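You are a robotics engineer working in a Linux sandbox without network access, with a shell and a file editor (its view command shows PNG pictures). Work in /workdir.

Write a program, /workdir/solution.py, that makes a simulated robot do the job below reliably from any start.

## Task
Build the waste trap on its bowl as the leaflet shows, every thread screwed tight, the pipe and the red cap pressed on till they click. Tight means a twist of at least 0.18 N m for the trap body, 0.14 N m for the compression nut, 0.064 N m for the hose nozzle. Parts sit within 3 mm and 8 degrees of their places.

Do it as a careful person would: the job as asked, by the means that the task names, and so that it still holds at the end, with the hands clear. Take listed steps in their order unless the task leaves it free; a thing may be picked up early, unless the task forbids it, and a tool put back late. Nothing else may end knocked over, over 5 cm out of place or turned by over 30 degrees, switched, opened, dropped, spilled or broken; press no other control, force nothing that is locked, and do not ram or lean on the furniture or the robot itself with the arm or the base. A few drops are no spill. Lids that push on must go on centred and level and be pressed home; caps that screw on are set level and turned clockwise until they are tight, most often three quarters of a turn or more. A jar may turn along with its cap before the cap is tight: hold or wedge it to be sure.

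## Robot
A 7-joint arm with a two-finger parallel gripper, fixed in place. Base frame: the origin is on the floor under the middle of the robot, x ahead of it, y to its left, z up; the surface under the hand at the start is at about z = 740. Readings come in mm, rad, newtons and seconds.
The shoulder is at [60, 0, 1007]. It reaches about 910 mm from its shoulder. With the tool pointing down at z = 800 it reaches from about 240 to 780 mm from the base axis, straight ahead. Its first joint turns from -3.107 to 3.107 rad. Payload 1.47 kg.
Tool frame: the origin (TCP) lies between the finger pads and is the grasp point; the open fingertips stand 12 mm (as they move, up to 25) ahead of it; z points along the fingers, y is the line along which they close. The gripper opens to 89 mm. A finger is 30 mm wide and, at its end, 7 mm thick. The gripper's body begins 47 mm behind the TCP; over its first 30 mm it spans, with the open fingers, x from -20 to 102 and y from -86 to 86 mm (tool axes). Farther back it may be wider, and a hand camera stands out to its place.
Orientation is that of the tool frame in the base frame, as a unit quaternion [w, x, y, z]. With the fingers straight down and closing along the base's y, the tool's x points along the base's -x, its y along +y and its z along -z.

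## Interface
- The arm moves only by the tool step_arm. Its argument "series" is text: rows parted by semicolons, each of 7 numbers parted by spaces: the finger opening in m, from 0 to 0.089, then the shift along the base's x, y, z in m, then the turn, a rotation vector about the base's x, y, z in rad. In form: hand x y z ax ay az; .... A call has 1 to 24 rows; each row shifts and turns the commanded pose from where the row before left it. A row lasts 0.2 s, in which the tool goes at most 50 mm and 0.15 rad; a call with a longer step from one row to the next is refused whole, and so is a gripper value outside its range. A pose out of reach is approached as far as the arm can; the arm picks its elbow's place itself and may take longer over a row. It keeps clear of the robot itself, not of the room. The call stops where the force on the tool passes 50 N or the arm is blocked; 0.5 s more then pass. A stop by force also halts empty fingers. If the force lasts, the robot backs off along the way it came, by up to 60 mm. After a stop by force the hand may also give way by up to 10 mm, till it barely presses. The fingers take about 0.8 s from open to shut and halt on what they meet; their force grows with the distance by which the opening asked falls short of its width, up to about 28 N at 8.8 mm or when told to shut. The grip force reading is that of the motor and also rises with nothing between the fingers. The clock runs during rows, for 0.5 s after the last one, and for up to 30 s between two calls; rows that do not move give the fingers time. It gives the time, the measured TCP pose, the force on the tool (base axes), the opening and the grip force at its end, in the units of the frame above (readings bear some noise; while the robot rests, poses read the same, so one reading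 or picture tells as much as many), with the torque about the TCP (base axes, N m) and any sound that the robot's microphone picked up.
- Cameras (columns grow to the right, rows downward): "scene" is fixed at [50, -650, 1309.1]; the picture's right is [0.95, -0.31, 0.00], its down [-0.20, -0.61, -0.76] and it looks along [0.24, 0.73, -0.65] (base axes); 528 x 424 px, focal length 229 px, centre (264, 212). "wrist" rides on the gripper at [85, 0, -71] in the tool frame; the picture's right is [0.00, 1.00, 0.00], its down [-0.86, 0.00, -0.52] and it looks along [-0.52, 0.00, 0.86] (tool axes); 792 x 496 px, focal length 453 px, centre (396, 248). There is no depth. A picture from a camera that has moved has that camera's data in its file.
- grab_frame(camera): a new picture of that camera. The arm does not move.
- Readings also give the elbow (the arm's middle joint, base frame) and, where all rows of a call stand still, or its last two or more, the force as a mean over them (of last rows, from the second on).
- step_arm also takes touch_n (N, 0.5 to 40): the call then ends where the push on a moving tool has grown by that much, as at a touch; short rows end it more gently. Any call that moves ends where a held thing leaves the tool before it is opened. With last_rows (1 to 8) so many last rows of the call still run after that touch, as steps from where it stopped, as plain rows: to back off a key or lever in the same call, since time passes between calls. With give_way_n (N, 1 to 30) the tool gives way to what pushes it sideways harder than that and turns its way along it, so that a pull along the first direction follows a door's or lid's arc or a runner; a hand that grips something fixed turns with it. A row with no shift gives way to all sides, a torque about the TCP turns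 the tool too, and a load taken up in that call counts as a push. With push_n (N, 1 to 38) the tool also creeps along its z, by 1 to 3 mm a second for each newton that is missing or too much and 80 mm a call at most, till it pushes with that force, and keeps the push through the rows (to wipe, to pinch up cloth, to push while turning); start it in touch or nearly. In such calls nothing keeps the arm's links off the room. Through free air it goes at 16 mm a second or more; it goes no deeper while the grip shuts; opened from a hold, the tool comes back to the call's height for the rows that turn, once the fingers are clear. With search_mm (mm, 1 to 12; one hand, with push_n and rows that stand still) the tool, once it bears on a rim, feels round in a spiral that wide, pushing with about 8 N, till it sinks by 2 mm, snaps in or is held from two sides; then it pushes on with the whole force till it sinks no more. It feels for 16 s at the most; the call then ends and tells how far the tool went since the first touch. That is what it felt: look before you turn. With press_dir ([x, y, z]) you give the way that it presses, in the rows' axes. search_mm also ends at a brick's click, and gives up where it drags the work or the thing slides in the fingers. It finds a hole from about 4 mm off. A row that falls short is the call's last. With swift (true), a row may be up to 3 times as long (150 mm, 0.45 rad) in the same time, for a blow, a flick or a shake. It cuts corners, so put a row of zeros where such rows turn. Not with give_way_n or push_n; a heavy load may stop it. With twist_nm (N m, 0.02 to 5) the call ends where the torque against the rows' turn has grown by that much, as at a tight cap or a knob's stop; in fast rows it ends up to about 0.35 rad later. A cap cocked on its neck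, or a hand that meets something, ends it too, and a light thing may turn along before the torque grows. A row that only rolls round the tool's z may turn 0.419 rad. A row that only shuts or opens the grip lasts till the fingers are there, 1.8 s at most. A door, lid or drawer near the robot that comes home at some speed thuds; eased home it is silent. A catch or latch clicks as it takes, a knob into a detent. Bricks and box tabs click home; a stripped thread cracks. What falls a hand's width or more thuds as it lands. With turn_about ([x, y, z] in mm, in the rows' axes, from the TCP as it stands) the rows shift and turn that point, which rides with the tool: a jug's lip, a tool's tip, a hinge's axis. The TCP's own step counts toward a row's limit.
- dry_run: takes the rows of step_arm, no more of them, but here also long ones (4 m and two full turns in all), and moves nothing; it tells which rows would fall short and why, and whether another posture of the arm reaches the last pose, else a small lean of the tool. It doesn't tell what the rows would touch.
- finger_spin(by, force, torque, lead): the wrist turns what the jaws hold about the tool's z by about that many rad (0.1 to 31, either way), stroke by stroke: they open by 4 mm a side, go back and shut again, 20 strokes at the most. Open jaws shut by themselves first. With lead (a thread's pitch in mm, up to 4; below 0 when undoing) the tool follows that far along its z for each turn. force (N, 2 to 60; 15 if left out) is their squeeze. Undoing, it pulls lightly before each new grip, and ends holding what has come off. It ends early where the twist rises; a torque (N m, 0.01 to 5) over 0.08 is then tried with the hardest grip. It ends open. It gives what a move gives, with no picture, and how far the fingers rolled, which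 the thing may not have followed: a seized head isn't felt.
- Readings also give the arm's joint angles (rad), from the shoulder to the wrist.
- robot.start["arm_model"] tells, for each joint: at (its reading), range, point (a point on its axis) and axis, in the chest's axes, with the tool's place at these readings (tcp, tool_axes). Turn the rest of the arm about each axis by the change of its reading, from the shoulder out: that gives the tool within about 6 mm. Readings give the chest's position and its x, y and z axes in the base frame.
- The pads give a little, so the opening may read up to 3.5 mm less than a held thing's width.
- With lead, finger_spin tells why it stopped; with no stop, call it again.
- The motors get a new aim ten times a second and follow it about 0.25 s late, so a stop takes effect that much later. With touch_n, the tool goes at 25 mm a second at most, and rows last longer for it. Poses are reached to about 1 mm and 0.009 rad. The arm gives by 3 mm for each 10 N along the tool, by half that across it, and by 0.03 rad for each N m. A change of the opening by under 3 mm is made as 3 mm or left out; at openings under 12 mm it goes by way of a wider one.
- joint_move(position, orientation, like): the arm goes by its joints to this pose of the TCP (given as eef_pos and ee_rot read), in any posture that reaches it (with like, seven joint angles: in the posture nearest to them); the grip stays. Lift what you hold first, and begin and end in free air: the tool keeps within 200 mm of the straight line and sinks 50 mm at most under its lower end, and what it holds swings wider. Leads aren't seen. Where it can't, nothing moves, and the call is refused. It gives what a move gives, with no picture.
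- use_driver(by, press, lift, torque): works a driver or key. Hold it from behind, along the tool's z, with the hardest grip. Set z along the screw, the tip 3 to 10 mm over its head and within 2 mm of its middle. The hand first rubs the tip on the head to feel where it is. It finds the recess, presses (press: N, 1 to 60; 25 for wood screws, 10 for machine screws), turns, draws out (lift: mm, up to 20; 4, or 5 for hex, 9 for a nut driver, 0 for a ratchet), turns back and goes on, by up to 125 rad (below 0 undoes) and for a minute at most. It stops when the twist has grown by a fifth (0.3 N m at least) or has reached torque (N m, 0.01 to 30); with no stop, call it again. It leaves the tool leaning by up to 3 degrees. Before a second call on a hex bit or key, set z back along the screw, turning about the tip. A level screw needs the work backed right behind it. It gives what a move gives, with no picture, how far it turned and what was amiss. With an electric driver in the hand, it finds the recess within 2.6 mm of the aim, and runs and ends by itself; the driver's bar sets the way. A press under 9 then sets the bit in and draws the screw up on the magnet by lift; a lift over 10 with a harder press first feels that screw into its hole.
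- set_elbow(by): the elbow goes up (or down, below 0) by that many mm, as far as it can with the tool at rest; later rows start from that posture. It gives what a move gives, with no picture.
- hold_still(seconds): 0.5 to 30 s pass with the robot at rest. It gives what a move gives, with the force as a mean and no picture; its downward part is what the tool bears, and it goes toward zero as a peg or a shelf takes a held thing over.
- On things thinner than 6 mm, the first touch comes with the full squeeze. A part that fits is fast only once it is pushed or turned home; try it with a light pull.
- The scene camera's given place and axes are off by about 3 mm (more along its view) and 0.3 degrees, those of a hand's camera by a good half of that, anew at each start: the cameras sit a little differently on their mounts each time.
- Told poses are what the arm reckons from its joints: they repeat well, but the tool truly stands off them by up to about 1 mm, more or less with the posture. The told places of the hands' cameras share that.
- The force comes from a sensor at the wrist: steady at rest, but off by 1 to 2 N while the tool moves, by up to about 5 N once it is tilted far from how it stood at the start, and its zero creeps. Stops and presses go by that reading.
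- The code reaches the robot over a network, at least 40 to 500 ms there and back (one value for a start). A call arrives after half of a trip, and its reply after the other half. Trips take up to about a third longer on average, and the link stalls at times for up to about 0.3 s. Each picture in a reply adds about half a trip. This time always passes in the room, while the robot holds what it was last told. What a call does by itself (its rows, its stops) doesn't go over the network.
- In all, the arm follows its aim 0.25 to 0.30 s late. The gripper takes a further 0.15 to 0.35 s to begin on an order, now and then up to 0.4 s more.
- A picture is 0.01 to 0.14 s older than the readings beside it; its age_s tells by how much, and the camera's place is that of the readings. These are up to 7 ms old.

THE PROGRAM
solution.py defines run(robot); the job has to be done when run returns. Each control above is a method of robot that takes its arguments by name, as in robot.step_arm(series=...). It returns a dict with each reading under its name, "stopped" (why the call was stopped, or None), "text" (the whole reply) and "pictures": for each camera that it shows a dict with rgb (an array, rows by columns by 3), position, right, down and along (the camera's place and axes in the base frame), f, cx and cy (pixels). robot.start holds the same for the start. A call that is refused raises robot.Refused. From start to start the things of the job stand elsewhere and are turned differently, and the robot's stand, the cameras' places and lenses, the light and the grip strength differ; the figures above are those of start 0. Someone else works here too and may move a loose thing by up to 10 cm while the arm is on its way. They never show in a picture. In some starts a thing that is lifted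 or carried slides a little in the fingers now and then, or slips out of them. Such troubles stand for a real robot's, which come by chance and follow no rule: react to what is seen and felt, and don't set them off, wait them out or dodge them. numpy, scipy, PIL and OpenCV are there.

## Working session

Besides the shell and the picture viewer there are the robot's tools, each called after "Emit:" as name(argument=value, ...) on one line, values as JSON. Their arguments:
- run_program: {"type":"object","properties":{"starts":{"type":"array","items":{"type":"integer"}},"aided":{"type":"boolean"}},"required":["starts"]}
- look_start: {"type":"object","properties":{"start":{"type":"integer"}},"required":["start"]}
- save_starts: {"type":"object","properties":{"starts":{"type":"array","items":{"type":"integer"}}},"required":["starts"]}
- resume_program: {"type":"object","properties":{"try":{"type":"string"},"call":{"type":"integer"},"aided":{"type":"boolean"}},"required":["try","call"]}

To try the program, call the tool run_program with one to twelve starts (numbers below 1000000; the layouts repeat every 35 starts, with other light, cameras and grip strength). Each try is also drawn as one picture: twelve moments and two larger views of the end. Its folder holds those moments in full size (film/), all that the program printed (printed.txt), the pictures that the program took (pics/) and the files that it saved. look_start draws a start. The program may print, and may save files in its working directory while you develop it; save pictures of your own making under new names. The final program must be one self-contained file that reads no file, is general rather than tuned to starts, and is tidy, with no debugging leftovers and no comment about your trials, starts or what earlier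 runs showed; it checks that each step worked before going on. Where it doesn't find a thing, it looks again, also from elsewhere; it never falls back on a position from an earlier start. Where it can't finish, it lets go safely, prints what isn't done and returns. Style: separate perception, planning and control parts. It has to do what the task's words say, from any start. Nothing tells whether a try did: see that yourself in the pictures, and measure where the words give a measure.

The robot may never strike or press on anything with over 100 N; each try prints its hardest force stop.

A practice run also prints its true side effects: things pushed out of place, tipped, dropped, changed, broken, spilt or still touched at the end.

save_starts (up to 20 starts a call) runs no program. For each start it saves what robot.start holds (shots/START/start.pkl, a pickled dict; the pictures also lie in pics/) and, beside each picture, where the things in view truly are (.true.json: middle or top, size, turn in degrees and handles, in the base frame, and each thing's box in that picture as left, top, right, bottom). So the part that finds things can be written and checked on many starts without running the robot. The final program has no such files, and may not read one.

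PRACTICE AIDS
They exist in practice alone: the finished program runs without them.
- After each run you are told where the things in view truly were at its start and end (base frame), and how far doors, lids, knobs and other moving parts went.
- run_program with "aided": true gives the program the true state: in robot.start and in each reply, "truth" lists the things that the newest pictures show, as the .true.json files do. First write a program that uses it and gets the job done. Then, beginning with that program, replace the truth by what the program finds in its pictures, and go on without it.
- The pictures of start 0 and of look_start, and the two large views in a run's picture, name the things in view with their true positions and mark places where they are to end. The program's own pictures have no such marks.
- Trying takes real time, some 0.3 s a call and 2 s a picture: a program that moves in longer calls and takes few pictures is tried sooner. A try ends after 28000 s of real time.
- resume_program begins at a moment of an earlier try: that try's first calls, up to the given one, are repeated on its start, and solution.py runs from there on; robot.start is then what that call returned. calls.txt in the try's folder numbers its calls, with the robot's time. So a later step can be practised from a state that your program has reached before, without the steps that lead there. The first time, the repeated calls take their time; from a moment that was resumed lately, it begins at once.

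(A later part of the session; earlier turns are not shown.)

```bash
cd /workdir && cat dev/src/50_control.py
```

```text
# ======================================================================================
# Control
# ======================================================================================

class Setback(Exception):
    """A step didn't work out, and things have to be looked at anew."""


class Arm:
    """The robot's controls, in terms of poses. It keeps both the pose last asked for (aim) and the one measured."""

    def __init__(self, robot):
        self.robot, self.clicks = robot, 0
        self.read(robot.start)
        self.aim, self.opening = self.pose, self.width

    def read(self, reply):
        w, *vector = reply['ee_rot']
        self.pose = Pose(reply['eef_pos'], Rotation.from_quat([*vector, w]).as_matrix())
        self.q, self.width, self.squeeze = np.array(reply['joint angles']), reply['grip_width'], reply['finger_force']
        self.force, self.torque = np.array(reply.get('mean force', reply['force'])), np.array(reply['wrist_torque'])

    def call(self, control, **arguments):
        try:
            reply = getattr(self.robot, control)(**arguments)
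        except self.robot.Refused as refusal:
            self.aim = self.pose
            raise Setback(f'a move was refused ({refusal})') from None
        heard = ' '.join(line for line in reply['text'].splitlines() if line.startswith('heard'))
        self.clicks += 'snap' in heard or 'click' in heard
        if 'eef_pos' in reply:
            self.read(reply)
        return reply

    def follow(self, poses, **options):
        """Goes through poses, a row for each. Gives why it was stopped, or None."""
        for first in range(0, len(poses), 24):
            rows, start = [], self.aim
            for pose in poses[first:first + 24]:
                shift, twist = np.round(pose.p - self.aim.p, 1), np.round(turn_vector(pose.R @ self.aim.R.T), 3)
                rows.append(' '.join(f'{x:.4f}' for x in (self.opening / 1000, *shift / 1000, *twist)))
                self.aim = Pose(self.aim.p + shift, turn(twist) @ self.aim.R)
            reply = self.call('step_arm', series='; '.join(rows), **options)
            stop = reply['stopped'] or ('out of reach' if 'out of reach' in reply['text'] else None)
            if stop:
                way, on_line = unit(self.aim.p - start.p), "on the row's line" in reply['text']
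                self.aim = Pose(start.p + way * (way @ (self.pose.p - start.p)), self.aim.R) if on_line else self.pose
                return stop
        return None

    def trace(self, goals, stride, **options):
        """Goes straight from one pose to the next, at most so many mm a row."""
        poses = [self.aim]
        for goal in goals:
            last = poses[-1]
            shift, twist = goal.p - last.p, turn_vector(goal.R @ last.R.T)
            count = int(max(np.linalg.norm(shift) / stride, np.linalg.norm(twist) / 0.1)) + 1
            poses += [Pose(last.p + share * shift, turn(share * twist) @ last.R) for share in np.arange(1, count + 1) / count]
        return self.follow(poses[1:], **options)

    def glide(self, goal, stride=25.0, **options):
        return self.trace([goal], stride, **options)

    def shift(self, by, stride=25.0, **options):
        return self.glide(self.aim.shifted(by), stride, **options)

    @property
    def empty(self):
        return self.width < 1.2 or self.squeeze < 4

    def rest(self, rows=2):
        self.follow([self.aim] * rows)
        return self.force

    def set_opening(self, opening):
        if abs(opening - self.opening) > 0.1:
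            self.opening = np.clip(opening, 0, 89)
            self.rest(1)

    def go_by_joints(self, tool, q):
        *vector, w = Rotation.from_matrix(tool.R).as_quat()
        stop = self.call('joint_move', position=tool.p.tolist(), orientation=[w, *vector], like=q.tolist())['stopped']
        self.aim = self.pose if stop else tool
        return stop

    def frame(self):
        return self.call('grab_frame', camera='wrist')['pictures']['wrist']


class Hand:
    """What the arm does with things: carrying, gripping, setting down, screwing and pressing."""

    ROLL_LIMIT = 2.9        # of the last joint
    REGRIP = 9.0            # how much wider than a part the fingers open between two strokes

    def __init__(self, arm, planner):
        self.arm, self.planner, self.world = arm, planner, planner.world
        self.grasp = None

    # ---- moving

    def travel(self, tool, q=None):
        """Goes to a tool pose by a way that is clear of everything."""
        q = self.planner.chain.solve(Pose.stack([tool]))[0][0] if q is None else q
        if not (self.grasp and self.carry(tool, q)):
            self.go_over(tool, q)

    def carry(self, tool, q):
        """Carries the held part low and slowly, so that it has not far to fall. False if that doesn't get it there."""
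        arm = self.arm
        way = self.planner.low_way(arm.aim, arm.q, tool, q, self.grasp)
        if way is None:
            return False
        stop = arm.trace(way, 40, touch_n=8)
        self.check_hold()
        if stop:
            nearest = np.argmin([np.linalg.norm(pose.p - arm.pose.p) for pose in way])
            arm.glide(way[max(nearest - 1, 0)], 8)
        return not stop

    def go_over(self, tool, q):
        """Goes by the joints, high over everything."""
        arm, planner = self.arm, self.planner
        route = planner.route(arm.q, q, arm.opening, self.grasp)
        if route is None:
            raise Setback('there is no clear way')
        for posture in route:
            stop = arm.go_by_joints(tool if posture is route[-1] else planner.chain.forward(posture)[0][0], posture)
            self.check_hold()
            if stop:
                raise Setback(f'the arm was stopped on its way ({stop})')

    def picture(self, past_load=False):
        self.arm.rest(1)
        self.check_hold()
        load = joined((self.grasp.part.shape, self.grasp.hold)) if past_load and self.grasp else None
        return Picture(self.arm.frame(), self.world.lens, self.arm.pose, self.arm.width, load)

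    def withdraw(self, by=STANDOFF):
        self.arm.glide(self.arm.aim.backed(min(by, 12)), 4)
        if by > 12:
            self.arm.glide(self.arm.aim.backed(by - 12))

    def back_off(self):
        """Gets the hand, and what it holds, away from whatever is close to it."""
        arm, grasp = self.arm, self.grasp
        below, beside = self.planner.hand_room(Pose.stack([arm.pose]), arm.width)
        if grasp and clearance((arm.pose @ grasp.hold).apply(grasp.part.shape.cloud(8)), self.world.tower()) < 5:
            arm.shift((grasp.part.mouth + 10) * UP, 4, touch_n=20)
        elif not grasp and (below < 12 or beside < 20):
            self.withdraw(40)

    # ---- gripping

    def holds(self, grasp):
        return not self.arm.empty and grasp.width - 4 < self.arm.width < grasp.width + 2.5

    def check_hold(self):
        arm, grasp = self.arm, self.grasp
        if grasp is None or self.holds(grasp):
            return
        arm.rest(4)
        if arm.empty:
            self.world.left[grasp.part], self.grasp = arm.pose @ grasp.hold, None
            raise Setback('it has left the fingers')
        if not self.holds(grasp):
            grasp.width, grasp.opening = arm.width + 1, max(grasp.opening, arm.width + 9)
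            raise Setback('it has shifted in the fingers')

    def squeeze(self, grasp):
        self.arm.set_opening(grasp.width - WALL_SQUEEZE if grasp.part.ring else 0)
        return self.holds(grasp)

    def close_on(self, grasp, pose):
        """Goes in from the standoff and shuts the fingers on a part. Inside a soft ring, a finger feels for the floor."""
        arm, tool, wall = self.arm, grasp.tool(pose), grasp.part.wall
        near, past = (tool.shifted(8 * pose.axis), tool.shifted(-3.5 * pose.axis)) if wall else (tool.backed(10), tool)
        felt = arm.glide(near, 5, touch_n=6) or arm.glide(past, 0.8 if wall else 2, touch_n=1.5 if wall else 4)
        if felt and (tool.p - arm.pose.p) @ tool.axis > 2.8 or not self.squeeze(grasp):
            arm.set_opening(grasp.opening)
            self.withdraw()
            self.planner.failed.append(tool.backed(STANDOFF))
            raise Setback('the fingers missed it')
        self.grasp = Grasp(grasp.part, grasp.hold if wall and felt else arm.pose.inverse() @ pose, grasp.width, grasp.opening)

    def lift(self):
        """Draws the part off its peg, if it is on one, and up."""
        arm, part, pose = self.arm, self.grasp.part, self.arm.pose @ self.grasp.hold
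        self.world.loose.pop(part, None)
        if not arm.shift(30 * pose.axis if part is INLET and pose.tilt < deg(20) else 15 * UP, 4):
            arm.shift(10 * UP)
        self.check_hold()

    def let_go(self):
        """Opens and withdraws. A soft ring may cling to the finger inside it; then it is gripped again."""
        arm, grasp = self.arm, self.grasp
        if grasp is None:
            return
        self.world.left[grasp.part], self.grasp = arm.pose @ grasp.hold, None
        arm.set_opening(grasp.width + 12 if grasp.part.wall else grasp.opening)
        if grasp.part.wall:
            self.withdraw(14)
            self.grasp = grasp if self.squeeze(grasp) else None
        self.withdraw(STANDOFF - 25 * grasp.part.ring)

    def set_down(self, rest):
        """Lowers the held part onto the table till it, or a finger, touches, and lets go."""
        part = self.grasp.part
        self.touch_down(self.grasp.tool(rest).shifted(MOST_DROP * UP), 2, MOST_DROP + 12)
        self.let_go()
        if self.grasp is None:
            self.world.loose[part] = rest

    # ---- pressing

    def press(self, force, floor, till_click=False):
        """Pushes straight down in small steps, up to a force or till the TCP is down at a height, and eases off.

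        The arm yields aslant under a load, so each step leads against that, and gives way to any push from the side.
        Gives the greatest force.
        """
        arm = self.arm
        zero, start, clicks = arm.rest(), arm.aim, arm.clicks
        slant, most = self.planner.chain.yielding(arm.q), 0.0
        for _ in range(70):
            load = arm.force - zero
            most = max(most, load[2])
            if load[2] > force or arm.pose.p[2] < floor or (till_click and arm.clicks > clicks):
                break
            step = 0.25 * load * [1, 1, 0] - np.clip(0.45 * (force - load[2]), 0.7, 2.0) * (slant if load[2] > 1 else UP)
            righted = turn(0.5 * turn_vector(start.R @ arm.pose.R.T) * (load[2] > 5))
            if arm.follow([Pose(arm.aim.p + step, righted @ arm.aim.R)]):
                break
        if most > 5:
            arm.glide(Pose(arm.pose.p, start.R), 5)
        return most

    def touch_down(self, tool, force, reach):
        """Comes down on a tool pose, and past it by a reach. Gives how far over the pose something was felt, or None."""
        arm = self.arm
        felt = arm.glide(tool.shifted(5 * UP), 3, touch_n=force + 2) or arm.shift(-(5 + reach) * UP, 1, touch_n=force)
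        self.check_hold()
        return arm.pose.p[2] - tool.p[2] if felt else None

    # ---- screwing

    def turn_by(self, angle, stride, axis, lead, **options):
        """Turns the hand about an upright axis, clockwise from above, and sinks by the lead (mm for each rad)."""
        count = int(abs(angle) / stride - 1e-6) + 1
        start, roll = self.arm.aim, self.arm.q[6]
        poses = [start.turned(yawed(-a), axis).shifted(-lead * a * UP) for a in angle * np.arange(1, count + 1) / count]
        stop = self.arm.follow(poses, **options)
        return self.arm.q[6] - roll, stop

    def regrip(self, axis, roll):
        """Opens, rolls the last joint back, and grips again with the TCP on the axis."""
        arm, grasp = self.arm, self.grasp
        arm.set_opening(grasp.width + self.REGRIP)
        arm.glide(Pose([*axis[:2], arm.pose.p[2]], swing(arm.aim.axis, -UP) @ arm.aim.R))
        self.turn_by(roll - arm.q[6], 0.4, arm.aim.p, 0)
        arm.set_opening(0)
        self.check_hold()

    def screw(self, free):
        """Screws the held part on, stroke by stroke, and tightens it. It turns briskly for an angle that is known to be free.

        Gives whether it came tight.
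        """
        arm, part = self.arm, self.grasp.part
        axis, lead = (arm.pose @ self.grasp.hold).p, part.thread / (2 * np.pi * TURNS)
        low, high = self.planner.free_roll(arm.pose, arm.q, self.grasp, self.ROLL_LIMIT)
        turned = 0.0
        while turned < 2 * np.pi * (TURNS + 1):
            if arm.q[6] > high - 0.45:
                self.regrip(axis, low)
            brisk = min(free - turned, high - arm.q[6])
            if brisk > 0.1:
                done, stop = self.turn_by(brisk, 0.25, axis, lead, twist_nm=part.twist)
                free = 0 if stop else free
            else:
                done, stop = self.turn_by(min(0.6, high - 0.35 - arm.q[6]), 0.025, axis, lead, twist_nm=0.05)
                if stop and self.tighten(axis, part.twist) > 0.75 * part.twist:
                    return True
            turned += max(done, 0.05)
        return False

    def tighten(self, axis, wanted):
        """Turns on degree by degree till the twist at rest is as wanted, or grows no more. Gives that twist."""
        twists = []
        for _ in range(16):
            self.turn_by(deg(1.2), 1, axis, 0)
            twists.append(self.arm.torque[2])
            if twists[-1] > wanted:
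                self.arm.rest(1)
                twists[-1] = (twists[-1] + self.arm.torque[2]) / 2
                if twists[-1] > wanted:
                    return twists[-1]
            if len(twists) > 4 and min(twists[-5:]) > 0.75 * wanted:
                break
        return np.median(twists[-3:])
```

```bash
cd /workdir && cat dev/src/60_job.py
```

```text
# ======================================================================================
# The job
# ======================================================================================

class Scout:
    """Takes the camera to things, and keeps the world up to date with what it shows."""

    MOST_SURVEYS = 8
    NEAR, FAR = 250, 430        # distances to look from

    def __init__(self, hand):
        self.hand, self.arm, self.planner, self.world = hand, hand.arm, hand.planner, hand.world
        self.surveys = 0

    def survey(self):
        """Looks the whole table over."""
        if self.surveys == self.MOST_SURVEYS:
            raise Setback('it is nowhere on the table')
        world, pictures, tools = self.world, [], self.planner.sweep(self.surveys % 2)
        self.surveys += 1
        self.arm.set_opening(89)
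        for tool, q, reached in zip(tools, *self.planner.chain.solve(tools)):
            if reached:
                if pictures or world.stand is None:
                    self.arm.go_by_joints(tool, q)
                else:
                    self.hand.travel(tool, q)
                pictures.append(self.hand.picture())
        if not world.read_layout(pictures, self.arm.width):
            raise Setback("the bowl's stand is not to be seen")
        world.read_parts(pictures, [part for part in PARTS if part not in world.built])

    def look_at(self, target, distance, but=None):
        """Two pictures of a point, from well apart."""
        pictures = []
        for tool, q in self.planner.views(target, distance, but):
            self.hand.travel(tool, q)
            pictures.append(self.hand.picture(past_load=True))
        return pictures

    def find_stand(self):
        """Finds the stand after it has been moved."""
        for distance in (370, 430, 490):
            pictures = self.look_at(self.world.stand.p + 40 * UP, distance)
            if pictures and self.world.read_stand(pictures):
                return
        raise Setback("the bowl's stand is not to be seen")

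    def locate(self, part):
        """Finds a part from close by: on the trap if it left the hand there, else on the table."""
        world = self.world
        if part in world.left and flat_distance(world.left[part].p, world.seat(part).p) < 45:
            pose = self.inspect(part, world.left[part].yaw - world.stand.yaw)
            if pose is not None:
                world.left[part] = pose
                return pose
        return self.find_loose(part)

    def find_loose(self, part):
        """Looks for a part where it was, then round there, then all over the table."""
        world, distance, surveys = self.world, self.NEAR, self.surveys
        self.arm.set_opening(89)
        target = self.last_place(part)
        for _ in range(8):
            if target is None:
                if self.surveys > surveys + 1:
                    break
                self.survey()
                target, distance = self.last_place(part) if part in world.loose else None, self.NEAR
                continue
            pictures = self.look_at(target, distance, part)
            if world.stand_has_moved(pictures):
                self.find_stand()
            world.read_parts(pictures, world.moved_parts(pictures, part))
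            sighting = search(part, pictures, world)
            if sighting:
                world.loose[part] = sighting.pose
                if distance == self.NEAR and flat_distance(self.last_place(part), target) < 60:
                    world.left.pop(part, None)
                    return sighting.pose
                target, distance = self.last_place(part), self.NEAR
            else:
                world.loose.pop(part, None)
                target, distance = (target if distance == self.NEAR else None), self.FAR
        raise Setback('it is not to be seen')

    def last_place(self, part):
        if part in self.world.loose:
            return self.world.loose[part].apply(part.shape.middle)
        if part in self.world.left:
            return np.array([*self.world.left[part].apply(part.shape.middle)[:2], TABLE + 2 * SLAB])
        return None

    def confirm(self, part):
        """Looks at a part once more from the standoff."""
        pose = self.world.recheck(part, self.hand.picture())
        if pose is None:
            raise Setback('it is no longer where it was')
        return pose

    def measure_hold(self, picture):
        grasp = self.hand.grasp
        grasp.hold = read_hold(grasp.part, grasp.hold, self.arm.pose, picture)

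    def inspect(self, part, yaw):
        """The pose of a part that was put on the trap at a yaw in the stand's frame, or None if it isn't there."""
        world = self.world
        self.arm.set_opening(89)
        for _ in range(2):
            pictures = self.look_at(world.seat(part).apply(part.shape.middle), 210)
            if pictures and world.track_stand(pictures, [(part.shape, world.stand @ Pose(world.home(part).p, yawed(yaw)))]):
                world.read_yaws(pictures)
                sighting = world.read_on_trap(part, world.stand.yaw + yaw, pictures)
                return sighting and sighting.pose
            self.find_stand()
        raise Setback('the trap could not be measured')

    def sight_trap(self, part, pose):
        """Measures the trap anew from where the hand is. A part is on it, at a pose in the stand's frame."""
        picture = self.hand.picture()
        if not self.world.track_stand([picture], [(part.shape, self.world.stand @ pose)]):
            raise Setback('the trap has been moved')
        return picture


class Job:
    """Builds the trap, part by part."""

    TRIES = 10              # for each part
    CLICK_FORCE = 46.0      # a push fit goes home under less than this

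    def __init__(self, robot):
        self.arm, self.world = Arm(robot), World()
        self.planner = Planner(Chain(robot.start), self.world)
        self.hand = Hand(self.arm, self.planner)
        self.scout = Scout(self.hand)

    def run(self):
        for part in PARTS:
            if not self.fit(part):
                break
        self.stand_clear()
        left = [part.name for part in PARTS if part not in self.world.built]
        print('Not done: ' + ', '.join(left) + '.' if left else 'The trap is built.')

    def fit(self, part):
        """Gets a part home. After a setback it goes on from how things then stand."""
        self.planner.failed.clear()
        for _ in range(self.TRIES):
            try:
                self.finish(part, self.bring(part))
                return True
            except Setback as setback:
                print(f'{part.name}: {setback}')
                self.recover()
        return False

    def recover(self):
        """Backs off, and sets down what the hand still holds."""
        hand, planner = self.hand, self.planner
        if self.world.stand is None:
            return
        try:
            hand.back_off()
            if hand.grasp:
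                part, pose = hand.grasp.part, self.arm.pose @ hand.grasp.hold
                turns = [resting_turn(hand.grasp, tilts) for tilts in ([0], [np.pi / 2, -np.pi / 2], [np.pi])][part is INLET:]
                rests = (planner.resting_place(hand.grasp, R, planner.spots(part, pose.p)) for R in [*turns, pose.R])
                rest = next((rest for rest in rests if rest is not None), None)
                if rest is not None:
                    self.put_down(rest)
        except Setback as setback:
            print(setback)

    def stand_clear(self):
        """Leaves the hand empty and well over everything."""
        arm, hand = self.arm, self.hand
        if self.world.stand is None:
            return
        try:
            if hand.grasp:
                hand.touch_down(arm.aim.shifted(-10 * UP), 3, arm.pose.p[2] - TABLE)
                hand.let_go()
            q = self.planner.raised(arm.q, self.world.top() + 80, arm.opening, None)
            if q is not None:
                hand.go_over(self.planner.chain.forward(q)[0][0], q)
        except Setback as setback:
            print(setback)

    # ---- from the table to the trap

    def bring(self, part):
        """Gets a part onto the trap, after turning it or fetching it nearer if need be. Gives its pose in the stand's frame."""
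        for _ in range(4):
            if self.hand.grasp:
                return self.set_on()
            pose = self.scout.locate(part)
            if self.world.entered(part, pose):
                return self.world.stand.inverse() @ pose
            self.world.loose[part] = pose
            transfer = self.planner.transfer(part, pose, self.arm.q)
            if transfer is None:
                self.planner.failed.clear()
                raise Setback('there is no way to grip it')
            self.pick(transfer.grasp)
            if transfer.rest is not None:
                self.put_down(transfer.rest)
        raise Setback('it does not come to lie as it should')

    def pick(self, grasp):
        part, hand = grasp.part, self.hand
        self.arm.set_opening(grasp.opening)
        hand.travel(grasp.tool(self.world.loose[part]).backed(STANDOFF))
        hand.close_on(grasp, self.planner.above_floor(grasp, self.scout.confirm(part)))
        hand.lift()
        self.scout.measure_hold(hand.picture())

    def put_down(self, rest):
        hand = self.hand
        hand.travel(hand.grasp.tool(rest).shifted(30 * UP))
        self.scout.measure_hold(hand.picture())
        hand.set_down(rest)

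    def hover(self):
        """Holds the part over its seat, and measures both. Gives the pose that it would have on the seat."""
        hand, world, grasp = self.hand, self.world, self.hand.grasp
        part = grasp.part
        for _ in range(5):
            pose = self.planner.over_seat(grasp)
            if pose is None:
                raise Setback('the trap is out of reach in this grasp')
            hand.travel(grasp.tool(pose).shifted((part.mouth + HOVER) * UP))
            picture, pose = hand.picture(), world.stand.inverse() @ pose
            self.scout.measure_hold(picture)
            held = self.arm.pose @ grasp.hold
            if not world.track_stand([picture], [(part.shape, held)]):
                self.scout.find_stand()
            elif flat_distance(held.p, (world.stand @ pose).p) < 5 and held.tilt < deg(5):
                return world.stand @ pose
        raise Setback('the trap could not be measured')

    def lower(self, seat):
        """Lowers the held part onto the trap. Gives whether it has met the trap as it should."""
        arm, hand, grasp, part = self.arm, self.hand, self.hand.grasp, self.hand.grasp.part
        if part.clicks:
            tool = grasp.tool(seat.shifted(4 * (part is INLET) * UP))
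            entry = grasp.tool(seat.shifted(part.mouth * UP))
            if hand.touch_down(entry, 3, entry.p[2] - tool.p[2]) is not None:
                hand.press(15 if part is INLET else 6, tool.p[2] + 2)
            return self.world.entered(part, arm.pose @ grasp.hold) and not self.world.stand_has_moved([hand.picture()])
        entry = seat.shifted(part.mouth * UP)
        if part.wall:
            entry = entry.turned(turn(deg(4) * unit(np.cross(grasp.tool(entry).p - entry.p, UP))), entry.p)
        over = hand.touch_down(grasp.tool(entry), 1.5 if part.ring else 3, 7)
        return over is not None and over < (3 if part.ring else 1.5)

    def set_on(self):
        """Puts the held part on the trap, as far as this grasp takes it. Gives its pose in the stand's frame."""
        arm, hand, grasp = self.arm, self.hand, self.hand.grasp
        for _ in range(3):
            seat, height = self.hover(), arm.aim.p[2]
            if self.lower(seat):
                pose = self.world.stand.inverse() @ arm.pose @ grasp.hold
                if grasp.part.ring:
                    hand.let_go()
                if not (grasp.part.ring and hand.grasp):
                    return pose
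            arm.shift((height - arm.aim.p[2]) * UP, 4)
        raise Setback('it does not go on')

    # ---- home

    def finish(self, part, pose):
        """Takes a part that sits on the trap home, and checks the result."""
        world = self.world
        (self.screw_home if part.thread else self.press_home)(part, pose)
        world.left[part] = world.seat(part)
        seen = self.scout.inspect(part, world.home(part).yaw)
        if seen is None:
            raise Setback('it is not on the trap')
        miss = world.seat(part).inverse() @ seen
        if np.linalg.norm(miss.p) > 2.5 or miss.tilt > deg(6) or part.keyed and abs(miss.yaw) > deg(7):
            raise Setback('it does not sit as it should')
        world.built[part] = world.home(part) @ Pose(R=yawed(miss.yaw * part.keyed))

    def regrasp(self, part, pose, roll=0.0):
        """Takes a part that sits on the trap from straight above, with room for a roll. Its pose is in the stand's frame."""
        arm, hand, world, (radius, height) = self.arm, self.hand, self.world, part.grip
        hand.let_go()
        opening, pose = 2 * radius + Hand.REGRIP, Pose(pose.p, yawed(pose.yaw))
        tool = self.planner.from_above(part, opening, world.stand @ pose, height, roll)
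        if tool is None:
            raise Setback('the trap is out of reach')
        arm.set_opening(opening)
        hand.travel(tool.backed(STANDOFF))
        grasp = Grasp(part, tool.inverse() @ world.stand @ pose, 2 * radius, opening)
        picture = self.scout.sight_trap(part, pose)
        seen = refine(part.shape, world.stand @ pose, [picture], SEATED, (7, 5, 3, 2, 1.5))[0]
        hand.close_on(grasp, Pose(seen.p, yawed(seen.yaw if part.keyed else (world.stand @ pose).yaw)))

    def screw_home(self, part, pose):
        arm, hand = self.arm, self.hand
        free = 2 * np.pi * TURNS - 0.45 if hand.grasp else 0.0
        if hand.grasp is None or angle_between(arm.pose.axis, -UP) > deg(6):
            self.regrasp(part, pose)
        try:
            hand.press(3, arm.pose.p[2] - 4)
            tight = hand.screw(free)
        finally:
            hand.let_go()
        if not tight:
            raise Setback('it did not come tight')

    def press_home(self, part, pose):
        """Turns a part to its mark, if it has one, and presses it down with the fingertips."""
        arm, hand, world, clicks = self.arm, self.hand, self.world, self.arm.clicks
        if part.keyed and abs(wrap(pose.yaw - part.seat.yaw)) > deg(2.5):
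            self.regrasp(part, pose, wrap(pose.yaw - part.seat.yaw))
            held = arm.pose @ hand.grasp.hold
            hand.turn_by(wrap(held.yaw - world.seat(part).yaw), 0.1, held.p, 0, twist_nm=0.5)
        hand.let_go()
        tool = self.planner.from_above(part, part.thumb, world.seat(part), part.shape.height)
        if tool is None:
            raise Setback('the trap is out of reach')
        arm.set_opening(part.thumb)
        hand.travel(tool.backed(30))
        planned = world.seat(part)
        self.scout.sight_trap(part, world.home(part))
        tool = tool.shifted(world.seat(part).p - planned.p)
        over = hand.touch_down(tool, 2, 6)
        if over is None or part.clicks and over > 0.6 * part.mouth:
            raise Setback('the fingers did not meet it where they should')
        force = hand.press(self.CLICK_FORCE if part.clicks else 4, tool.p[2] - 10, till_click=part.clicks)
        hand.withdraw(30)
        if part.clicks and arm.clicks == clicks and force < self.CLICK_FORCE - 2:
            raise Setback('it did not click')


def run(robot):
    Job(robot).run()
```

```bash
cd /workdir && cat dev/v.sh dev/sum.py dev/pk.py dev/ov.py dev/ed.py; python3 dev/sum.py 033 t
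```

```text
#!/bin/bash
# v.sh run_start from-pattern to-pattern [all]
f=/workdir/runs/${1%_*}_start${1#*_}/log.txt
awk -v a="$2" -v b="$3" '!on&&$0~a{on=1;print;next} on{print; if($0~b) exit}' $f | { [ -n "$4" ] && cat || grep '^=='; } | sed -E "s/; the commanded pose (is now the measured one|now lies on.*)//; s/the force on the tool changed by as much as was ask[a-z]*/touch/; s/^== +/= /; s/ +/ /g; s/\[ /[/g; s/compression //g; s/T=\[[^]]*\] //; s/\{'touch_n': ([0-9.]*)\}/tn\1/; s/stopped in row/row/" | cut -c1-${W:-200}
"""per-start summary of a run: setbacks, contacts, measurements"""
import sys,glob,re
for d in sorted(glob.glob(f'/workdir/runs/{sys.argv[1]}_start*'),key=lambda d:int(d.split('start')[1])):
    L=open(d+'/log.txt').read().split('\n'); o=[]; part=''; n=0; last=''
    for l in L:
        m=re.match(r'#(\d+)',l)
        if m:
            n=m.group(1)
            if 'leant' in l or 'stops so far' in l and 'force' in l.split('stopped')[-1] and 'changed by' not in l: o.append(f'!{n}')
        if '========' in l: part=l.split('========')[1].split(' call')[0].split(); o.append('|'+(part[0][:4] if part[-1]=='washer' else part[-1][:4]))
        elif 'SETBACK' in l:
            t=l.split('SETBACK ')[1]
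            if (t,n)!=last: o.append(f'[{n}:{t[:22]}]')
            last=(t,n)
        elif 'touch_down() ->' in l and len(sys.argv)>2: v=l.split('-> ')[1].strip(); o.append('t'+(v if v=='None' else f'{float(v):.0f}'))
        elif 'tighten() ->' in l: o.append('T'+l.split('-> ')[1].strip()[1:4])
        elif 'press() ->' in l and float(l.split('-> ')[1])>9: o.append(f"P{float(l.split('-> ')[1]):.0f}")
        elif 'HEARD' in l: o.append('*'+l.split('heard: ')[1][:5].strip("',"))
        elif ' put_down(' in l: o.append('put')
        elif ' regrasp(' in l: o.append('rg')
        elif ' find_stand(' in l: o.append('STAND')
        elif ' survey(' in l: o.append('sv')
        elif 'hover()' in l: o.append('h')
        elif 'carry() -> False' in l: o.append('HIGH')
        elif 'CRASH' in l or 'ABORT' in l or '== END' in l: o.append(l[3:22])
    print(d.split('start')[1],' '.join(o).replace(' h ',' ',0))
import pickle,cv2,numpy as np,sys,glob
sys.path.insert(0,'/workdir/dev')
from mont import mont
def path(run,k): a,b=run.split('_'); return f'/workdir/runs/{a}_start{b}/p{k:03d}.pk'
def raw(run,k): return pickle.load(open(path(run,k),'rb'))
def img(run,k): return cv2.imdecode(raw(run,k)['png'],1)
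def picture(run,k,world=None):
    import trap,wrap as dev
    d=raw(run,k); w=world or trap.World()
    g=None if world else dev.restore(w,d['state'])
    d['rgb']=cv2.imdecode(d['png'],1); p=trap.Picture(d,w.lens,trap.Pose(*d['tool']),d['w']); p.rgb=d['rgb']; p.truth=d['truth']; p.grasp=g
    return p,w
if __name__=='__main__':
    crop=None; args=sys.argv[3:]
    if args[0].startswith('c'): crop=list(map(int,args[0][1:].split(','))); args=args[1:]
    ims=[img(a.split(':')[0],int(a.split(':')[1]))[:,:,::-1] for a in args]
    if crop: ims=[i[crop[1]:crop[3],crop[0]:crop[2]] for i in ims]
    mont([np.ascontiguousarray(i) for i in ims],int(sys.argv[1]),'/workdir/out/m.png',float(sys.argv[2]),args)
import sys; sys.path.insert(0,'/workdir/dev')
import pk,cv2,numpy as np
from trap import *
from mont import mont
TN={'red cap':'blanking cap'}
def overlay(p,things,centre,half=70,z=3):
    c=p.project(centre); x0,y0=(np.clip(c-half,0,p.size-2*half)).astype(int)
    im=cv2.resize(np.ascontiguousarray(p.rgb[y0:y0+2*half,x0:x0+2*half]),None,fx=z,fy=z,interpolation=cv2.INTER_CUBIC).copy()
    for (shape,pose),col in zip(things,[(0,255,0),(255,0,255),(255,255,0)]):
        for u in p.project(pose.apply(shape.edges(pose.local(p.camera.p),2)[0])):
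            cv2.circle(im,tuple(np.round((u-[x0,y0]+0.5)*z-0.5).astype(int)),1,col,-1)
    return im
def show(ims,names,cols=3): mont(ims,cols,'/workdir/out/m.png',1,names)
if __name__=='__main__':
    np.set_printoptions(precision=1,suppress=True); ims=[]
    for a in sys.argv[1:]:
        run,k=a.split(':'); k=int(k); p,w=pk.picture(run,k); g=p.grasp; tool=Pose(*pk.raw(run,k)['tool']); t=p.truth.get(TN.get(g.part.name,g.part.name))
        h=read_hold(g.part,g.hold,tool,p); q=tool@h
        print(a,'est',tool.local(q.apply(g.part.shape.middle)),'true',tool.local(np.array(t['centre'])),'tilt',np.degrees(q.tilt).round(),t['tilt'],'w',p.opening)
        ims.append(overlay(p,[(g.part.shape,q)],q.apply(g.part.shape.middle),110,2))
    show(ims,sys.argv[1:])
D='/workdir/dev/src/'
import glob
def F(k): return k if '/' in k else glob.glob(D+k+'_*.py')[0]
def sub(f,a,b):
    f=F(f); s=open(f).read(); assert s.count(a)==1,(f,s.count(a),a); open(f,'w').write(s.replace(a,b))
def between(f,a,b,new):
    f=F(f); s=open(f).read(); i=s.index(a); j=s.index(b,i) if b else len(s); open(f,'w').write(s[:i]+new+s[j:])
0 |ring sv h t-2 t10 |body put t-3 h t-1 T.32 |comp h t-2 t0 |nut put t-2 h t-2 T.45 |pipe h [362:it has left the finger] h STAND [410:the bowl's stand is no] put t-3 h [443:it has left the finger] h tNone t1 *snap P22 |nozz h t-4 T.11 |cap h tNone t1 *snap P22 |flat h t0 t-1 END t=1371 cpu=128
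1 |ring sv h t-2 t9 |body h t-1 T.35 |comp h t-1 t-0 |nut put t-2 h t-2 T.31 |pipe put t-3 h tNone t1 *snap P29 |nozz h t-3 T.12 |cap h t-3 t1 *snap P25 |flat h t0 t-1 END t=925 cpu=110
2 |ring sv h t-2 t-1 |body put t-2 h t-0 T.52 |comp h t-1 t-1 |nut put t-1 h t-1 T.44 |pipe h t-6 rg t1 *snap P29 |nozz h t-4 T.12 |cap put t3 [513:it is no longer where ] put t1 h t-0 t0 *snap P19 |flat sv h t0 t-1 END t=1184 cpu=126
3 |ring sv h t-2 t12 |body put t-3 h t-1 T.31 |comp h t-1 t-0 |nut put t-2 h t-1 T.24 |pipe h tNone rg t1 *snap P23 |nozz put t-3 [424:there is no clear way] [438:there is no clear way] h t-4 rg T.16 |cap h tNone t0 *snap P19 |flat h t1 t-1 END t=1290 cpu=118
4 |ring sv h t-1 t-0 |body [95:it is no longer where ] h t-1 [131:a move was refused (ro] [134:a move was refused (ro] rg T.30 rg T.49 |comp h t-2 t0 |nut put t-2 h t-1 T.3 |pipe h STAND [455:the bowl's stand is no] put t-4 h t-7 *snap t-1 P49 rg t-0 P13 [584:it did not click] rg t-1 P47 |nozz h t-4 T.12 |cap h t-2 t1 *snap P23 |flat h t1 t-1 END t=1560 cpu=149
5 |ring sv h t-2 t-0 |body h t-1 T.42 |comp h t-1 t0 |nut put t-3 h t-2 T.52 |pipe h tNone t1 *snap P17 |nozz h t-3 T.11 |cap put t2 put t2 put t1 put t0 h t-2 t1 *snap P12 |flat h t1 t-1 END t=1273 cpu=111
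6 |ring sv h t-2 t7 |body put t-3 h [144:it has left the finger] h t-1 T.38 |comp h [235:it has shifted in the ] put t1 h t-1 t-0 |nut [309:it is no longer where ] h t-2 T.42 |pipe h [408:it has left the finger] h tNone rg t1 *snap P18 |nozz h t-3 T.12 |cap h t-9 t0 *snap P15 |flat h t2 t-1 END t=1454 cpu=137
7 |ring sv h t-1 t10 |body h t4 h t5 h t5 [127:it does not go on] put t-3 h t4 h t4 h t3 [172:it does not go on] put t-3 h t2 h t-0 T.31 |comp h t-1 t-0 |nut h t-2 T.22 |pipe h t-8 t1 *snap P20 |nozz h t-3 T.31 |cap h t-2 t1 *snap P25 |flat h t-0 t-1 END t=1190 cpu=140
9 |ring sv [54:the fingers missed it] [78:it has left the finger] ABORT END t=188 cpu=59
10 |ring sv h t-2 t0 |body h t-1 T.39 |comp h t-1 t-1 |nut put t-2 h t-2 T.02 T.29 |pipe h t-7 t1 *snap P20 |nozz h t-4 T.12 |cap h t-9 t0 *snap P25 |flat h t1 t-1 END t=939 cpu=107
```

```bash
cd /workdir && W=230 dev/v.sh 033_4 '#118 ' '======== comp' 1 | head -130
```

```text
#118 step_1 p=[125.7 701.9 831.9] tl=0.1 j7=0.28 F=[0.2 -0.3 -0. ] w=49.3/0 ff=27.4 
= close_on() -> None 
#119 step_4 p=[125.6 701.6 846.3] tl=0.1 j7=0.28 F=[0.4 -0.3 -0.7] w=49.3/0 ff=27.8 
#120 step_1 p=[125.5 702. 856.7] tl=0.1 j7=0.28 F=[0.8 -0.4 -0.6] w=49.3/0 ff=27.5 
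#121 step_1 p=[125.4 701.9 857.1] tl=0.1 j7=0.28 F=[0.3 -0.4 -0.7] w=49.3/0 ff=27.5 
= read_hold() -> <[9. 0.1 79.5] t179.8 y103.4> true@0:[139.0, 703.0, 812.0] t0 y-124.0 z[777.0, 847.0]
= set_on() #122 t=209
= hover() #122 t=209
#123 step_22 tn8 p=[268.9 386.7 902.5] tl=0.5 j7=-0.22 F=[0.2 -0.3 -0.8] w=49.3/0 ff=27.6 
= carry() -> True 
#124 step_1 p=[268.8 386.9 902.4] tl=0.5 j7=-0.22 F=[0.2 -0.3 -0.8] w=49.3/0 ff=27.8 
= read_hold() -> <[9.3 -0.1 79.4] t179.7 y103.4> true@0:[283.0, 389.0, 858.0] t0 y-119.0 z[822.0, 893.0]
= track_stand() -> True <[270.4 395.1 739.2] t0.0 y-121.7>true@0:[270.0, 395.0, 770.0] t0 y-122.0 z[740.0, 801.0]
= hover -> <[270.4 395.1 789.2] t0.0 y-28.7> 
#126 step_6 tn5 p=[268.4 386.4 885. ] tl=0.5 j7=-0.22 F=[0.4 -0.1 -0.6] w=49.3/0 ff=28.0 
#127 step_13 tn3 p=[267.7 386.6 879.1] tl=0.6 j7=-0.21 F=[-0.5 -0.3 -1.2] w=49.3/0 ff=27.8 ['row 7: touch']
= touch_down() -> -0.558 
= set_on -> <[0.2 0.2 60.4] t0.4 y92.8> 
= screw_home(trap body <[0.2 0.2 60.4] t0.4 y92.8>) #127 t=234
#128 step_2 p=[268.6 386.4 880.8] tl=0.5 j7=-0.22 F=[0.3 -0.2 -0.8] w=49.3/0 ff=27.7 
#129 step_1 p=[268.5 386.3 879.3] tl=0.5 j7=-0.22 F=[0.2 -0.2 -0.8] w=49.3/0 ff=28.5 
#130 step_1 p=[268.5 386.6 879. ] tl=0.5 j7=-0.22 F=[0.2 -0.2 1.5] w=49.3/0 ff=27.5 
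#131 step_1 p=[268.3 386.4 878.9] tl=0.5 j7=-0.21 F=[1.1 -0.2 3.3] w=49.3/0 ff=27.5 
= press() -> 4.12 
= screw(18.4) #131 t=237
= screw SETBACK a move was refused (row 1 steps farther than a row can; nothing moved)
#132 step_1 p=[268.1 386.2 878.9] tl=0.5 j7=-0.21 F=[0.3 -0.2 -0.1] w=63.2/64 ff=0.0 
#133 step_3 p=[268.3 386. 888.9] tl=0.5 j7=-0.23 F=[0.3 -0.4 -0.2] w=63.2/64 ff=0.1 
#134 step_2 p=[268. 385.9 926.5] tl=0.6 j7=-0.23 F=[0.3 -0.2 0. ] w=63.2/64 ff=0.1 
= screw_home SETBACK a move was refused (row 1 steps farther than a row can; nothing moved)
= recover() #134 t=241
#135 step_3 p=[267.8 386.2 938.7] tl=0.6 j7=-0.23 F=[0.2 -0.3 -0.1] w=63.2/64 ff=0.0 
#136 step_2 p=[267.9 386.8 966.3] tl=0.6 j7=-0.23 F=[0.4 -0.2 -0.2] w=63.2/64 ff=0.0 
= inspect(trap body 1.62) #136 t=244
#137 step_1 p=[267.1 386.3 966.3] tl=0.6 j7=-0.23 F=[0.3 -0.3 -0.2] w=88.8/89 ff=0.0 
#138 joint p=[253.8 421.5 934.6] tl=20.6 j7=0.41 F=[0.6 0.1 -0.6] w=88.8/89 ff=0.2 
#139 step_1 p=[253.9 421.6 934.9] tl=20.5 j7=0.40 F=[0.7 -0.1 -0.4] w=88.8/89 ff=0.1 
#141 joint p=[253.9 421.2 949.5] tl=20.5 j7=0.39 F=[1. -0.1 -0.6] w=88.8/89 ff=0.1 
#142 joint p=[239. 349.4 956.1] tl=29.1 j7=-0.95 F=[0.5 -0.1 -1. ] w=88.8/89 ff=0.1 
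#143 joint p=[239. 349.3 927.9] tl=29.1 j7=-0.91 F=[0.4 0. -0.7] w=88.8/89 ff=0.0 
#144 step_1 p=[238.6 349.4 928.3] tl=29.1 j7=-0.91 F=[0.4 -0. -0.7] w=88.8/89 ff=0.1 
= track_stand() -> True <[270.5 395. 739.4] t0.0 y-121.6>true@0:[270.0, 395.0, 770.0] t0 y-122.0 z[740.0, 801.0]
= read_on_trap() -> S(<[270.5 394.8 799. ] t0.2 y-29.1> o0.98 s0.53 m1.33) mid[282. 388.4 833.9] true@0:[282.0, 389.0, 834.0] t0 y-119.0 z[799.0, 869.0] cpu3
= inspect -> <[270.5 394.8 799. ] t0.2 y-29.1> 
= screw_home(trap body <[0.1 0. 59.6] t0.2 y92.5>) #145 t=253
= regrasp(trap body <[0.1 0. 59.6] t0.2 y92.5>) #145 t=253
#146 step_1 p=[238.6 349.4 928.3] tl=29.1 j7=-0.91 F=[0.4 0. -0.7] w=58.9/59 ff=0.0 
#147 joint p=[238.2 349. 957.1] tl=29.1 j7=-0.95 F=[0.2 0. -1. ] w=58.9/59 ff=0.0 
#148 joint p=[270.9 394.9 940.9] tl=0.1 j7=-1.27 F=[0.6 -0.4 -0.3] w=58.9/59 ff=0.1 
#149 joint p=[270.8 394.9 926.6] tl=0.0 j7=-1.27 F=[0.3 -0.5 -0.2] w=58.9/59 ff=0.0 
#150 step_1 p=[270.5 394.9 926.6] tl=0.1 j7=-1.27 F=[0.3 -0.4 -0.2] w=58.9/59 ff=0.1 
= track_stand() -> True <[270.5 395. 739.7] t0.0 y-121.7>true@0:[270.0, 395.0, 770.0] t0 y-122.0 z[740.0, 801.0]
#152 step_8 tn6 p=[270.1 394.6 886.5] tl=0.1 j7=-1.28 F=[0.2 -0.2 0.1] w=58.9/59 ff=0.2 
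#153 step_5 tn4 p=[270.4 395. 875.9] tl=0.0 j7=-1.28 F=[0.4 -0.2 0. ] w=58.9/59 ff=0.0 
#154 step_1 p=[270.4 395.1 876.3] tl=0.0 j7=-1.28 F=[0.3 -0.2 -0. ] w=49.3/0 ff=26.9 
= close_on() -> None 
#155 step_2 p=[270.4 395.1 876.3] tl=0.0 j7=-1.28 F=[0.3 -0.3 -0.1] w=49.3/0 ff=27.6 
#156 step_1 p=[270.5 395.2 876.3] tl=0.0 j7=-1.28 F=[-0.1 -0.9 2.2] w=49.3/0 ff=27.4 
#157 step_1 p=[270.4 395.2 876.3] tl=0.1 j7=-1.28 F=[1. -0.3 3.6] w=49.3/0 ff=27.4 
= press() -> 3.66 
= screw(0) #157 t=271
#158 step_24 {'twist_nm': 0.05} p=[270.2 395.2 876.1] tl=0.3 j7=-0.68 F=[1.3 -0.2 3.7] w=49.3/0 ff=26.8 
#159 step_24 {'twist_nm': 0.05} p=[270.4 395.2 875.8] tl=0.1 j7=-0.08 F=[1.9 -1.9 4.3] w=49.3/0 ff=27.0 
#160 step_24 {'twist_nm': 0.05} p=[270.5 395.1 875.5] tl=0.2 j7=0.52 F=[0. -3.5 5.1] w=49.3/0 ff=27.2 
#161 step_24 {'twist_nm': 0.05} p=[270.6 395.1 875.3] tl=0.3 j7=1.12 F=[0.2 -3.9 5.1] w=49.3/0 ff=27.6 
#162 step_24 {'twist_nm': 0.05} p=[270.6 395. 875. ] tl=0.1 j7=1.72 F=[-1.7 -5.1 6.1] w=49.3/0 ff=27.2 
#163 step_24 {'twist_nm': 0.05} p=[270.4 394.8 874.5] tl=0.3 j7=2.31 F=[-1.6 -5. 6.1] w=49.3/0 ff=27.8 
#164 step_10 {'twist_nm': 0.05} p=[270.4 394.8 874.4] tl=0.3 j7=2.55 F=[-1.7 -4.8 6.3] w=49.3/0 ff=27.5 
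#165 step_1 p=[270.3 394.7 874.3] tl=0.3 j7=2.55 F=[0.2 -0.2 0.1] w=58.4/59 ff=0.0 
#166 step_1 p=[270.4 394.7 874.4] tl=0.3 j7=2.55 F=[0.1 -0.4 -0.1] w=58.4/59 ff=0.0 
#167 step_14 p=[270.1 395.2 874.1] tl=0.0 j7=-2.88 F=[0.2 -0.2 -0.2] w=58.4/59 ff=0.0 
#168 step_1 p=[270.3 395. 874.3] tl=0.0 j7=-2.88 F=[0.4 -0.5 -0.1] w=49.9/0 ff=27.6 
#169 step_24 {'twist_nm': 0.05} p=[270.4 395. 874. ] tl=0.0 j7=-2.28 F=[0.1 -0.5 -0.2] w=49.9/0 ff=26.9 
#170 step_24 {'twist_nm': 0.05} p=[270.5 395.1 874. ] tl=0.0 j7=-1.68 F=[0.3 -0.5 0. ] w=49.9/0 ff=27.3 
#171 step_24 {'twist_nm': 0.05} p=[270.4 395. 873.7] tl=0.0 j7=-1.09 F=[0.3 -0.2 0.1] w=49.9/0 ff=27.1 
#172 step_24 {'twist_nm': 0.05} p=[270.4 395. 873.5] tl=0.0 j7=-0.49 F=[0.2 -0.3 0.2] w=49.9/0 ff=27.7 
#173 step_24 {'twist_nm': 0.05} p=[270.3 394.9 872.9] tl=0.0 j7=0.11 F=[0.3 -0.2 0.5] w=49.9/0 ff=27.2 
#174 step_24 {'twist_nm': 0.05} p=[270.3 394.9 872.6] tl=0.0 j7=0.71 F=[-0.2 -0.9 2.5] w=49.9/0 ff=27.9 
#175 step_24 {'twist_nm': 0.05} p=[270.3 395. 872.4] tl=0.0 j7=1.31 F=[0. -1. 2.5] w=49.9/0 ff=27.8 
#176 step_24 {'twist_nm': 0.05} p=[270.3 395. 872.1] tl=0.0 j7=1.91 F=[-0.2 -1. 2.5] w=49.9/0 ff=28.0 
#177 step_24 {'twist_nm': 0.05} p=[270.3 395. 871.7] tl=0.0 j7=2.51 F=[0. -0.8 2.7] w=49.9/0 ff=28.0 
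#178 step_1 p=[270.3 395. 870.6] tl=0.0 j7=2.51 F=[0.1 -0.5 1. ] w=59.2/59 ff=0.1 
#179 step_1 p=[270.3 395.1 870.8] tl=0.0 j7=2.51 F=[0.3 -0.3 0. ] w=59.2/59 ff=0.1 
#180 step_14 p=[270.2 395.2 870.1] tl=0.3 j7=-2.89 F=[0.1 -0.3 0.2] w=59.2/59 ff=0.0 
#181 step_1 p=[270.5 395. 870.2] tl=0.3 j7=-2.89 F=[0.2 -0.6 0.1] w=49.6/0 ff=27.8 
#182 step_24 {'twist_nm': 0.05} p=[270.6 394.9 870. ] tl=0.1 j7=-2.29 F=[0.1 -0.3 -0.1] w=49.6/0 ff=27.4 
#183 step_24 {'twist_nm': 0.05} p=[270.5 394.8 869.7] tl=0.1 j7=-1.69 F=[0.3 -1. 0. ] w=49.6/0 ff=27.8 
#184 step_24 {'twist_nm': 0.05} p=[270.5 394.7 869.3] tl=0.1 j7=-1.09 F=[1.1 -2.9 0.4] w=49.6/0 ff=27.3 
#185 step_24 {'twist_nm': 0.05} p=[270.4 394.7 869. ] tl=0.1 j7=-0.49 F=[0.9 -2.8 0.5] w=49.6/0 ff=27.7 
#186 step_24 {'twist_nm': 0.05} p=[270.2 394.8 868.7] tl=0.1 j7=0.11 F=[0.2 -0.5 0. ] w=49.6/0 ff=28.1 
#187 step_24 {'twist_nm': 0.05} p=[270.2 394.9 868.4] tl=0.2 j7=0.70 F=[-0.1 -0.3 0.1] w=49.6/0 ff=27.5 
#188 step_24 {'twist_nm': 0.05} p=[270.1 395. 868.2] tl=0.3 j7=1.29 F=[0. -0.2 0.3] w=49.6/0 ff=27.9 
#189 step_24 {'twist_nm': 0.05} p=[270.2 395.1 867.9] tl=0.2 j7=1.89 F=[0.1 -0.3 0.2] w=49.6/0 ff=27.1 
#190 step_24 {'twist_nm': 0.05} p=[270.3 395.1 867.7] tl=0.1 j7=2.49 F=[0.1 -0.3 0.2] w=49.6/0 ff=27.3 
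#191 step_1 p=[270.3 395.1 867.7] tl=0.1 j7=2.49 F=[0. -0.3 0.2] w=59.2/59 ff=0.1 
#192 step_1 p=[270.3 395.1 867.7] tl=0.1 j7=2.49 F=[0. -0.4 0.2] w=59.2/59 ff=0.0 
#193 step_14 p=[270. 395.3 867.2] tl=0.2 j7=-2.88 F=[-0.1 0. 0.3] w=59.2/59 ff=0.1 
#194 step_1 p=[270.5 395.1 867.3] tl=0.2 j7=-2.88 F=[-0.1 -0.2 0.4] w=49.3/0 ff=27.9 
#195 step_24 {'twist_nm': 0.05} p=[270.6 395.1 867.1] tl=0.2 j7=-2.29 F=[0.1 -0.2 0.2] w=49.3/0 ff=27.7 
#196 step_24 {'twist_nm': 0.05} p=[270.6 394.9 866.8] tl=0.2 j7=-1.68 F=[1.1 -2.2 0.8] w=49.3/0 ff=27.5 
#197 step_24 {'twist_nm': 0.05} p=[270.8 394.9 866.2] tl=0.3 j7=-1.08 F=[2.2 -1.9 0.3] w=49.3/0 ff=28.2 
#198 step_24 {'twist_nm': 0.05} p=[270.6 394.9 866. ] tl=0.3 j7=-0.49 F=[1.1 -3.7 0.4] w=49.3/0 ff=28.2 
#199 step_24 {'twist_nm': 0.05} p=[270.5 394.9 865.7] tl=0.2 j7=0.11 F=[-0.3 -0.1 0.6] w=49.3/0 ff=27.7 
#200 step_24 {'twist_nm': 0.05} p=[270.2 395. 865.4] tl=0.2 j7=0.70 F=[-0.2 0. 0.5] w=49.3/0 ff=27.4 
#201 step_24 {'twist_nm': 0.05} p=[270.2 395.1 865.1] tl=0.2 j7=1.30 F=[-0.3 0.2 0.3] w=49.3/0 ff=27.1 
#202 step_24 {'twist_nm': 0.05} p=[270.3 395.1 865. ] tl=0.3 j7=1.59 F=[-1.5 -2.8 1. ] w=49.3/0 ff=26.7 ['row 13: the torque grew by the amount asked; the commanded ']
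#203 step_1 p=[270.3 395.1 864.9] tl=0.2 j7=1.60 F=[-1.2 -2.7 3.9] w=49.3/0 ff=27.4 
#204 step_1 p=[270.3 395. 864.9] tl=0.1 j7=1.62 F=[-0.4 -1.6 1.6] w=49.3/0 ff=27.8 
#205 step_1 p=[270.3 394.9 864.9] tl=0.1 j7=1.63 F=[-0.5 -1.9 1.4] w=49.3/0 ff=26.8 
#206 step_1 p=[270.3 394.6 864.8] tl=0.1 j7=1.64 F=[-0.3 -0.8 1.6] w=49.3/0 ff=27.3 
#207 step_1 p=[270. 394.3 864.9] tl=0.1 j7=1.66 F=[1.6 -1. 1.9] w=49.3/0 ff=27.5 
#208 step_1 p=[269.9 393.9 864.9] tl=0.2 j7=1.66 F=[-0.3 -4. 2.6] w=48.8/0 ff=27.3 
= tighten() -> 0.305 
= screw -> True 
#209 step_1 p=[270.3 395.4 864.8] tl=0.1 j7=1.67 F=[-0.9 -2.2 0.9] w=58.4/59 ff=0.1 
#210 step_4 p=[270.3 395.3 877.9] tl=0.2 j7=1.66 F=[-0.4 -0.3 0.2] w=58.4/59 ff=0.1 
#211 step_2 p=[270. 394.8 915.2] tl=0.2 j7=1.64 F=[-0.2 -0.2 0.4] w=58.4/59 ff=0.0 
= inspect(trap body 1.57) #211 t=520
#212 step_1 p=[270.1 394.9 915.4] tl=0.2 j7=1.64 F=[-0.2 -0.2 0.5] w=88.8/89 ff=0.0 
#213 joint p=[254.5 421.3 935.6] tl=20.5 j7=0.39 F=[-0.1 0.2 0. ] w=88.8/89 ff=0.0 
#214 step_1 p=[254.3 421.2 935.4] tl=20.5 j7=0.40 F=[0. 0.1 -0.1] w=88.8/89 ff=0.1 
#216 joint p=[254.3 421.2 950. ] tl=20.5 j7=0.38 F=[0. 0.3 0.1] w=88.8/89 ff=0.1 
#217 joint p=[238.9 348.8 956.1] tl=29.0 j7=-0.96 F=[-0.2 0.2 -0.4] w=88.8/89 ff=0.1 
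#218 joint p=[238.3 348.8 928.2] tl=29.1 j7=-0.92 F=[-0.3 0.1 -0.3] w=88.8/89 ff=0.1 
#219 step_1 p=[238.4 349. 928.6] tl=29.1 j7=-0.92 F=[-0.3 0.1 -0.2] w=88.8/89 ff=0.0 
= track_stand() -> True <[270.3 393.6 739.4] t0.0 y-122.7>true@0:[270.0, 394.0, 770.0] t0 y-123.0 z[740.0, 801.0]
= read_on_trap() -> S(<[270.1 393.7 790. ] t0.1 y-40.0> o0.95 s0.49 m1.24) mid[280.2 385.3 825. ] true@0:[279.0, 384.0, 825.0] t0 y-136.0 z[790.0, 860.0] cpu3
= inspect -> <[270.1 393.7 790. ] t0.1 y-40.0> 
= recover() #220 t=529
#221 step_3 p=[234.1 345.1 939.1] tl=29.1 j7=-0.93 F=[-0.2 0.1 -0.3] w=88.8/89 ff=0.0 
```

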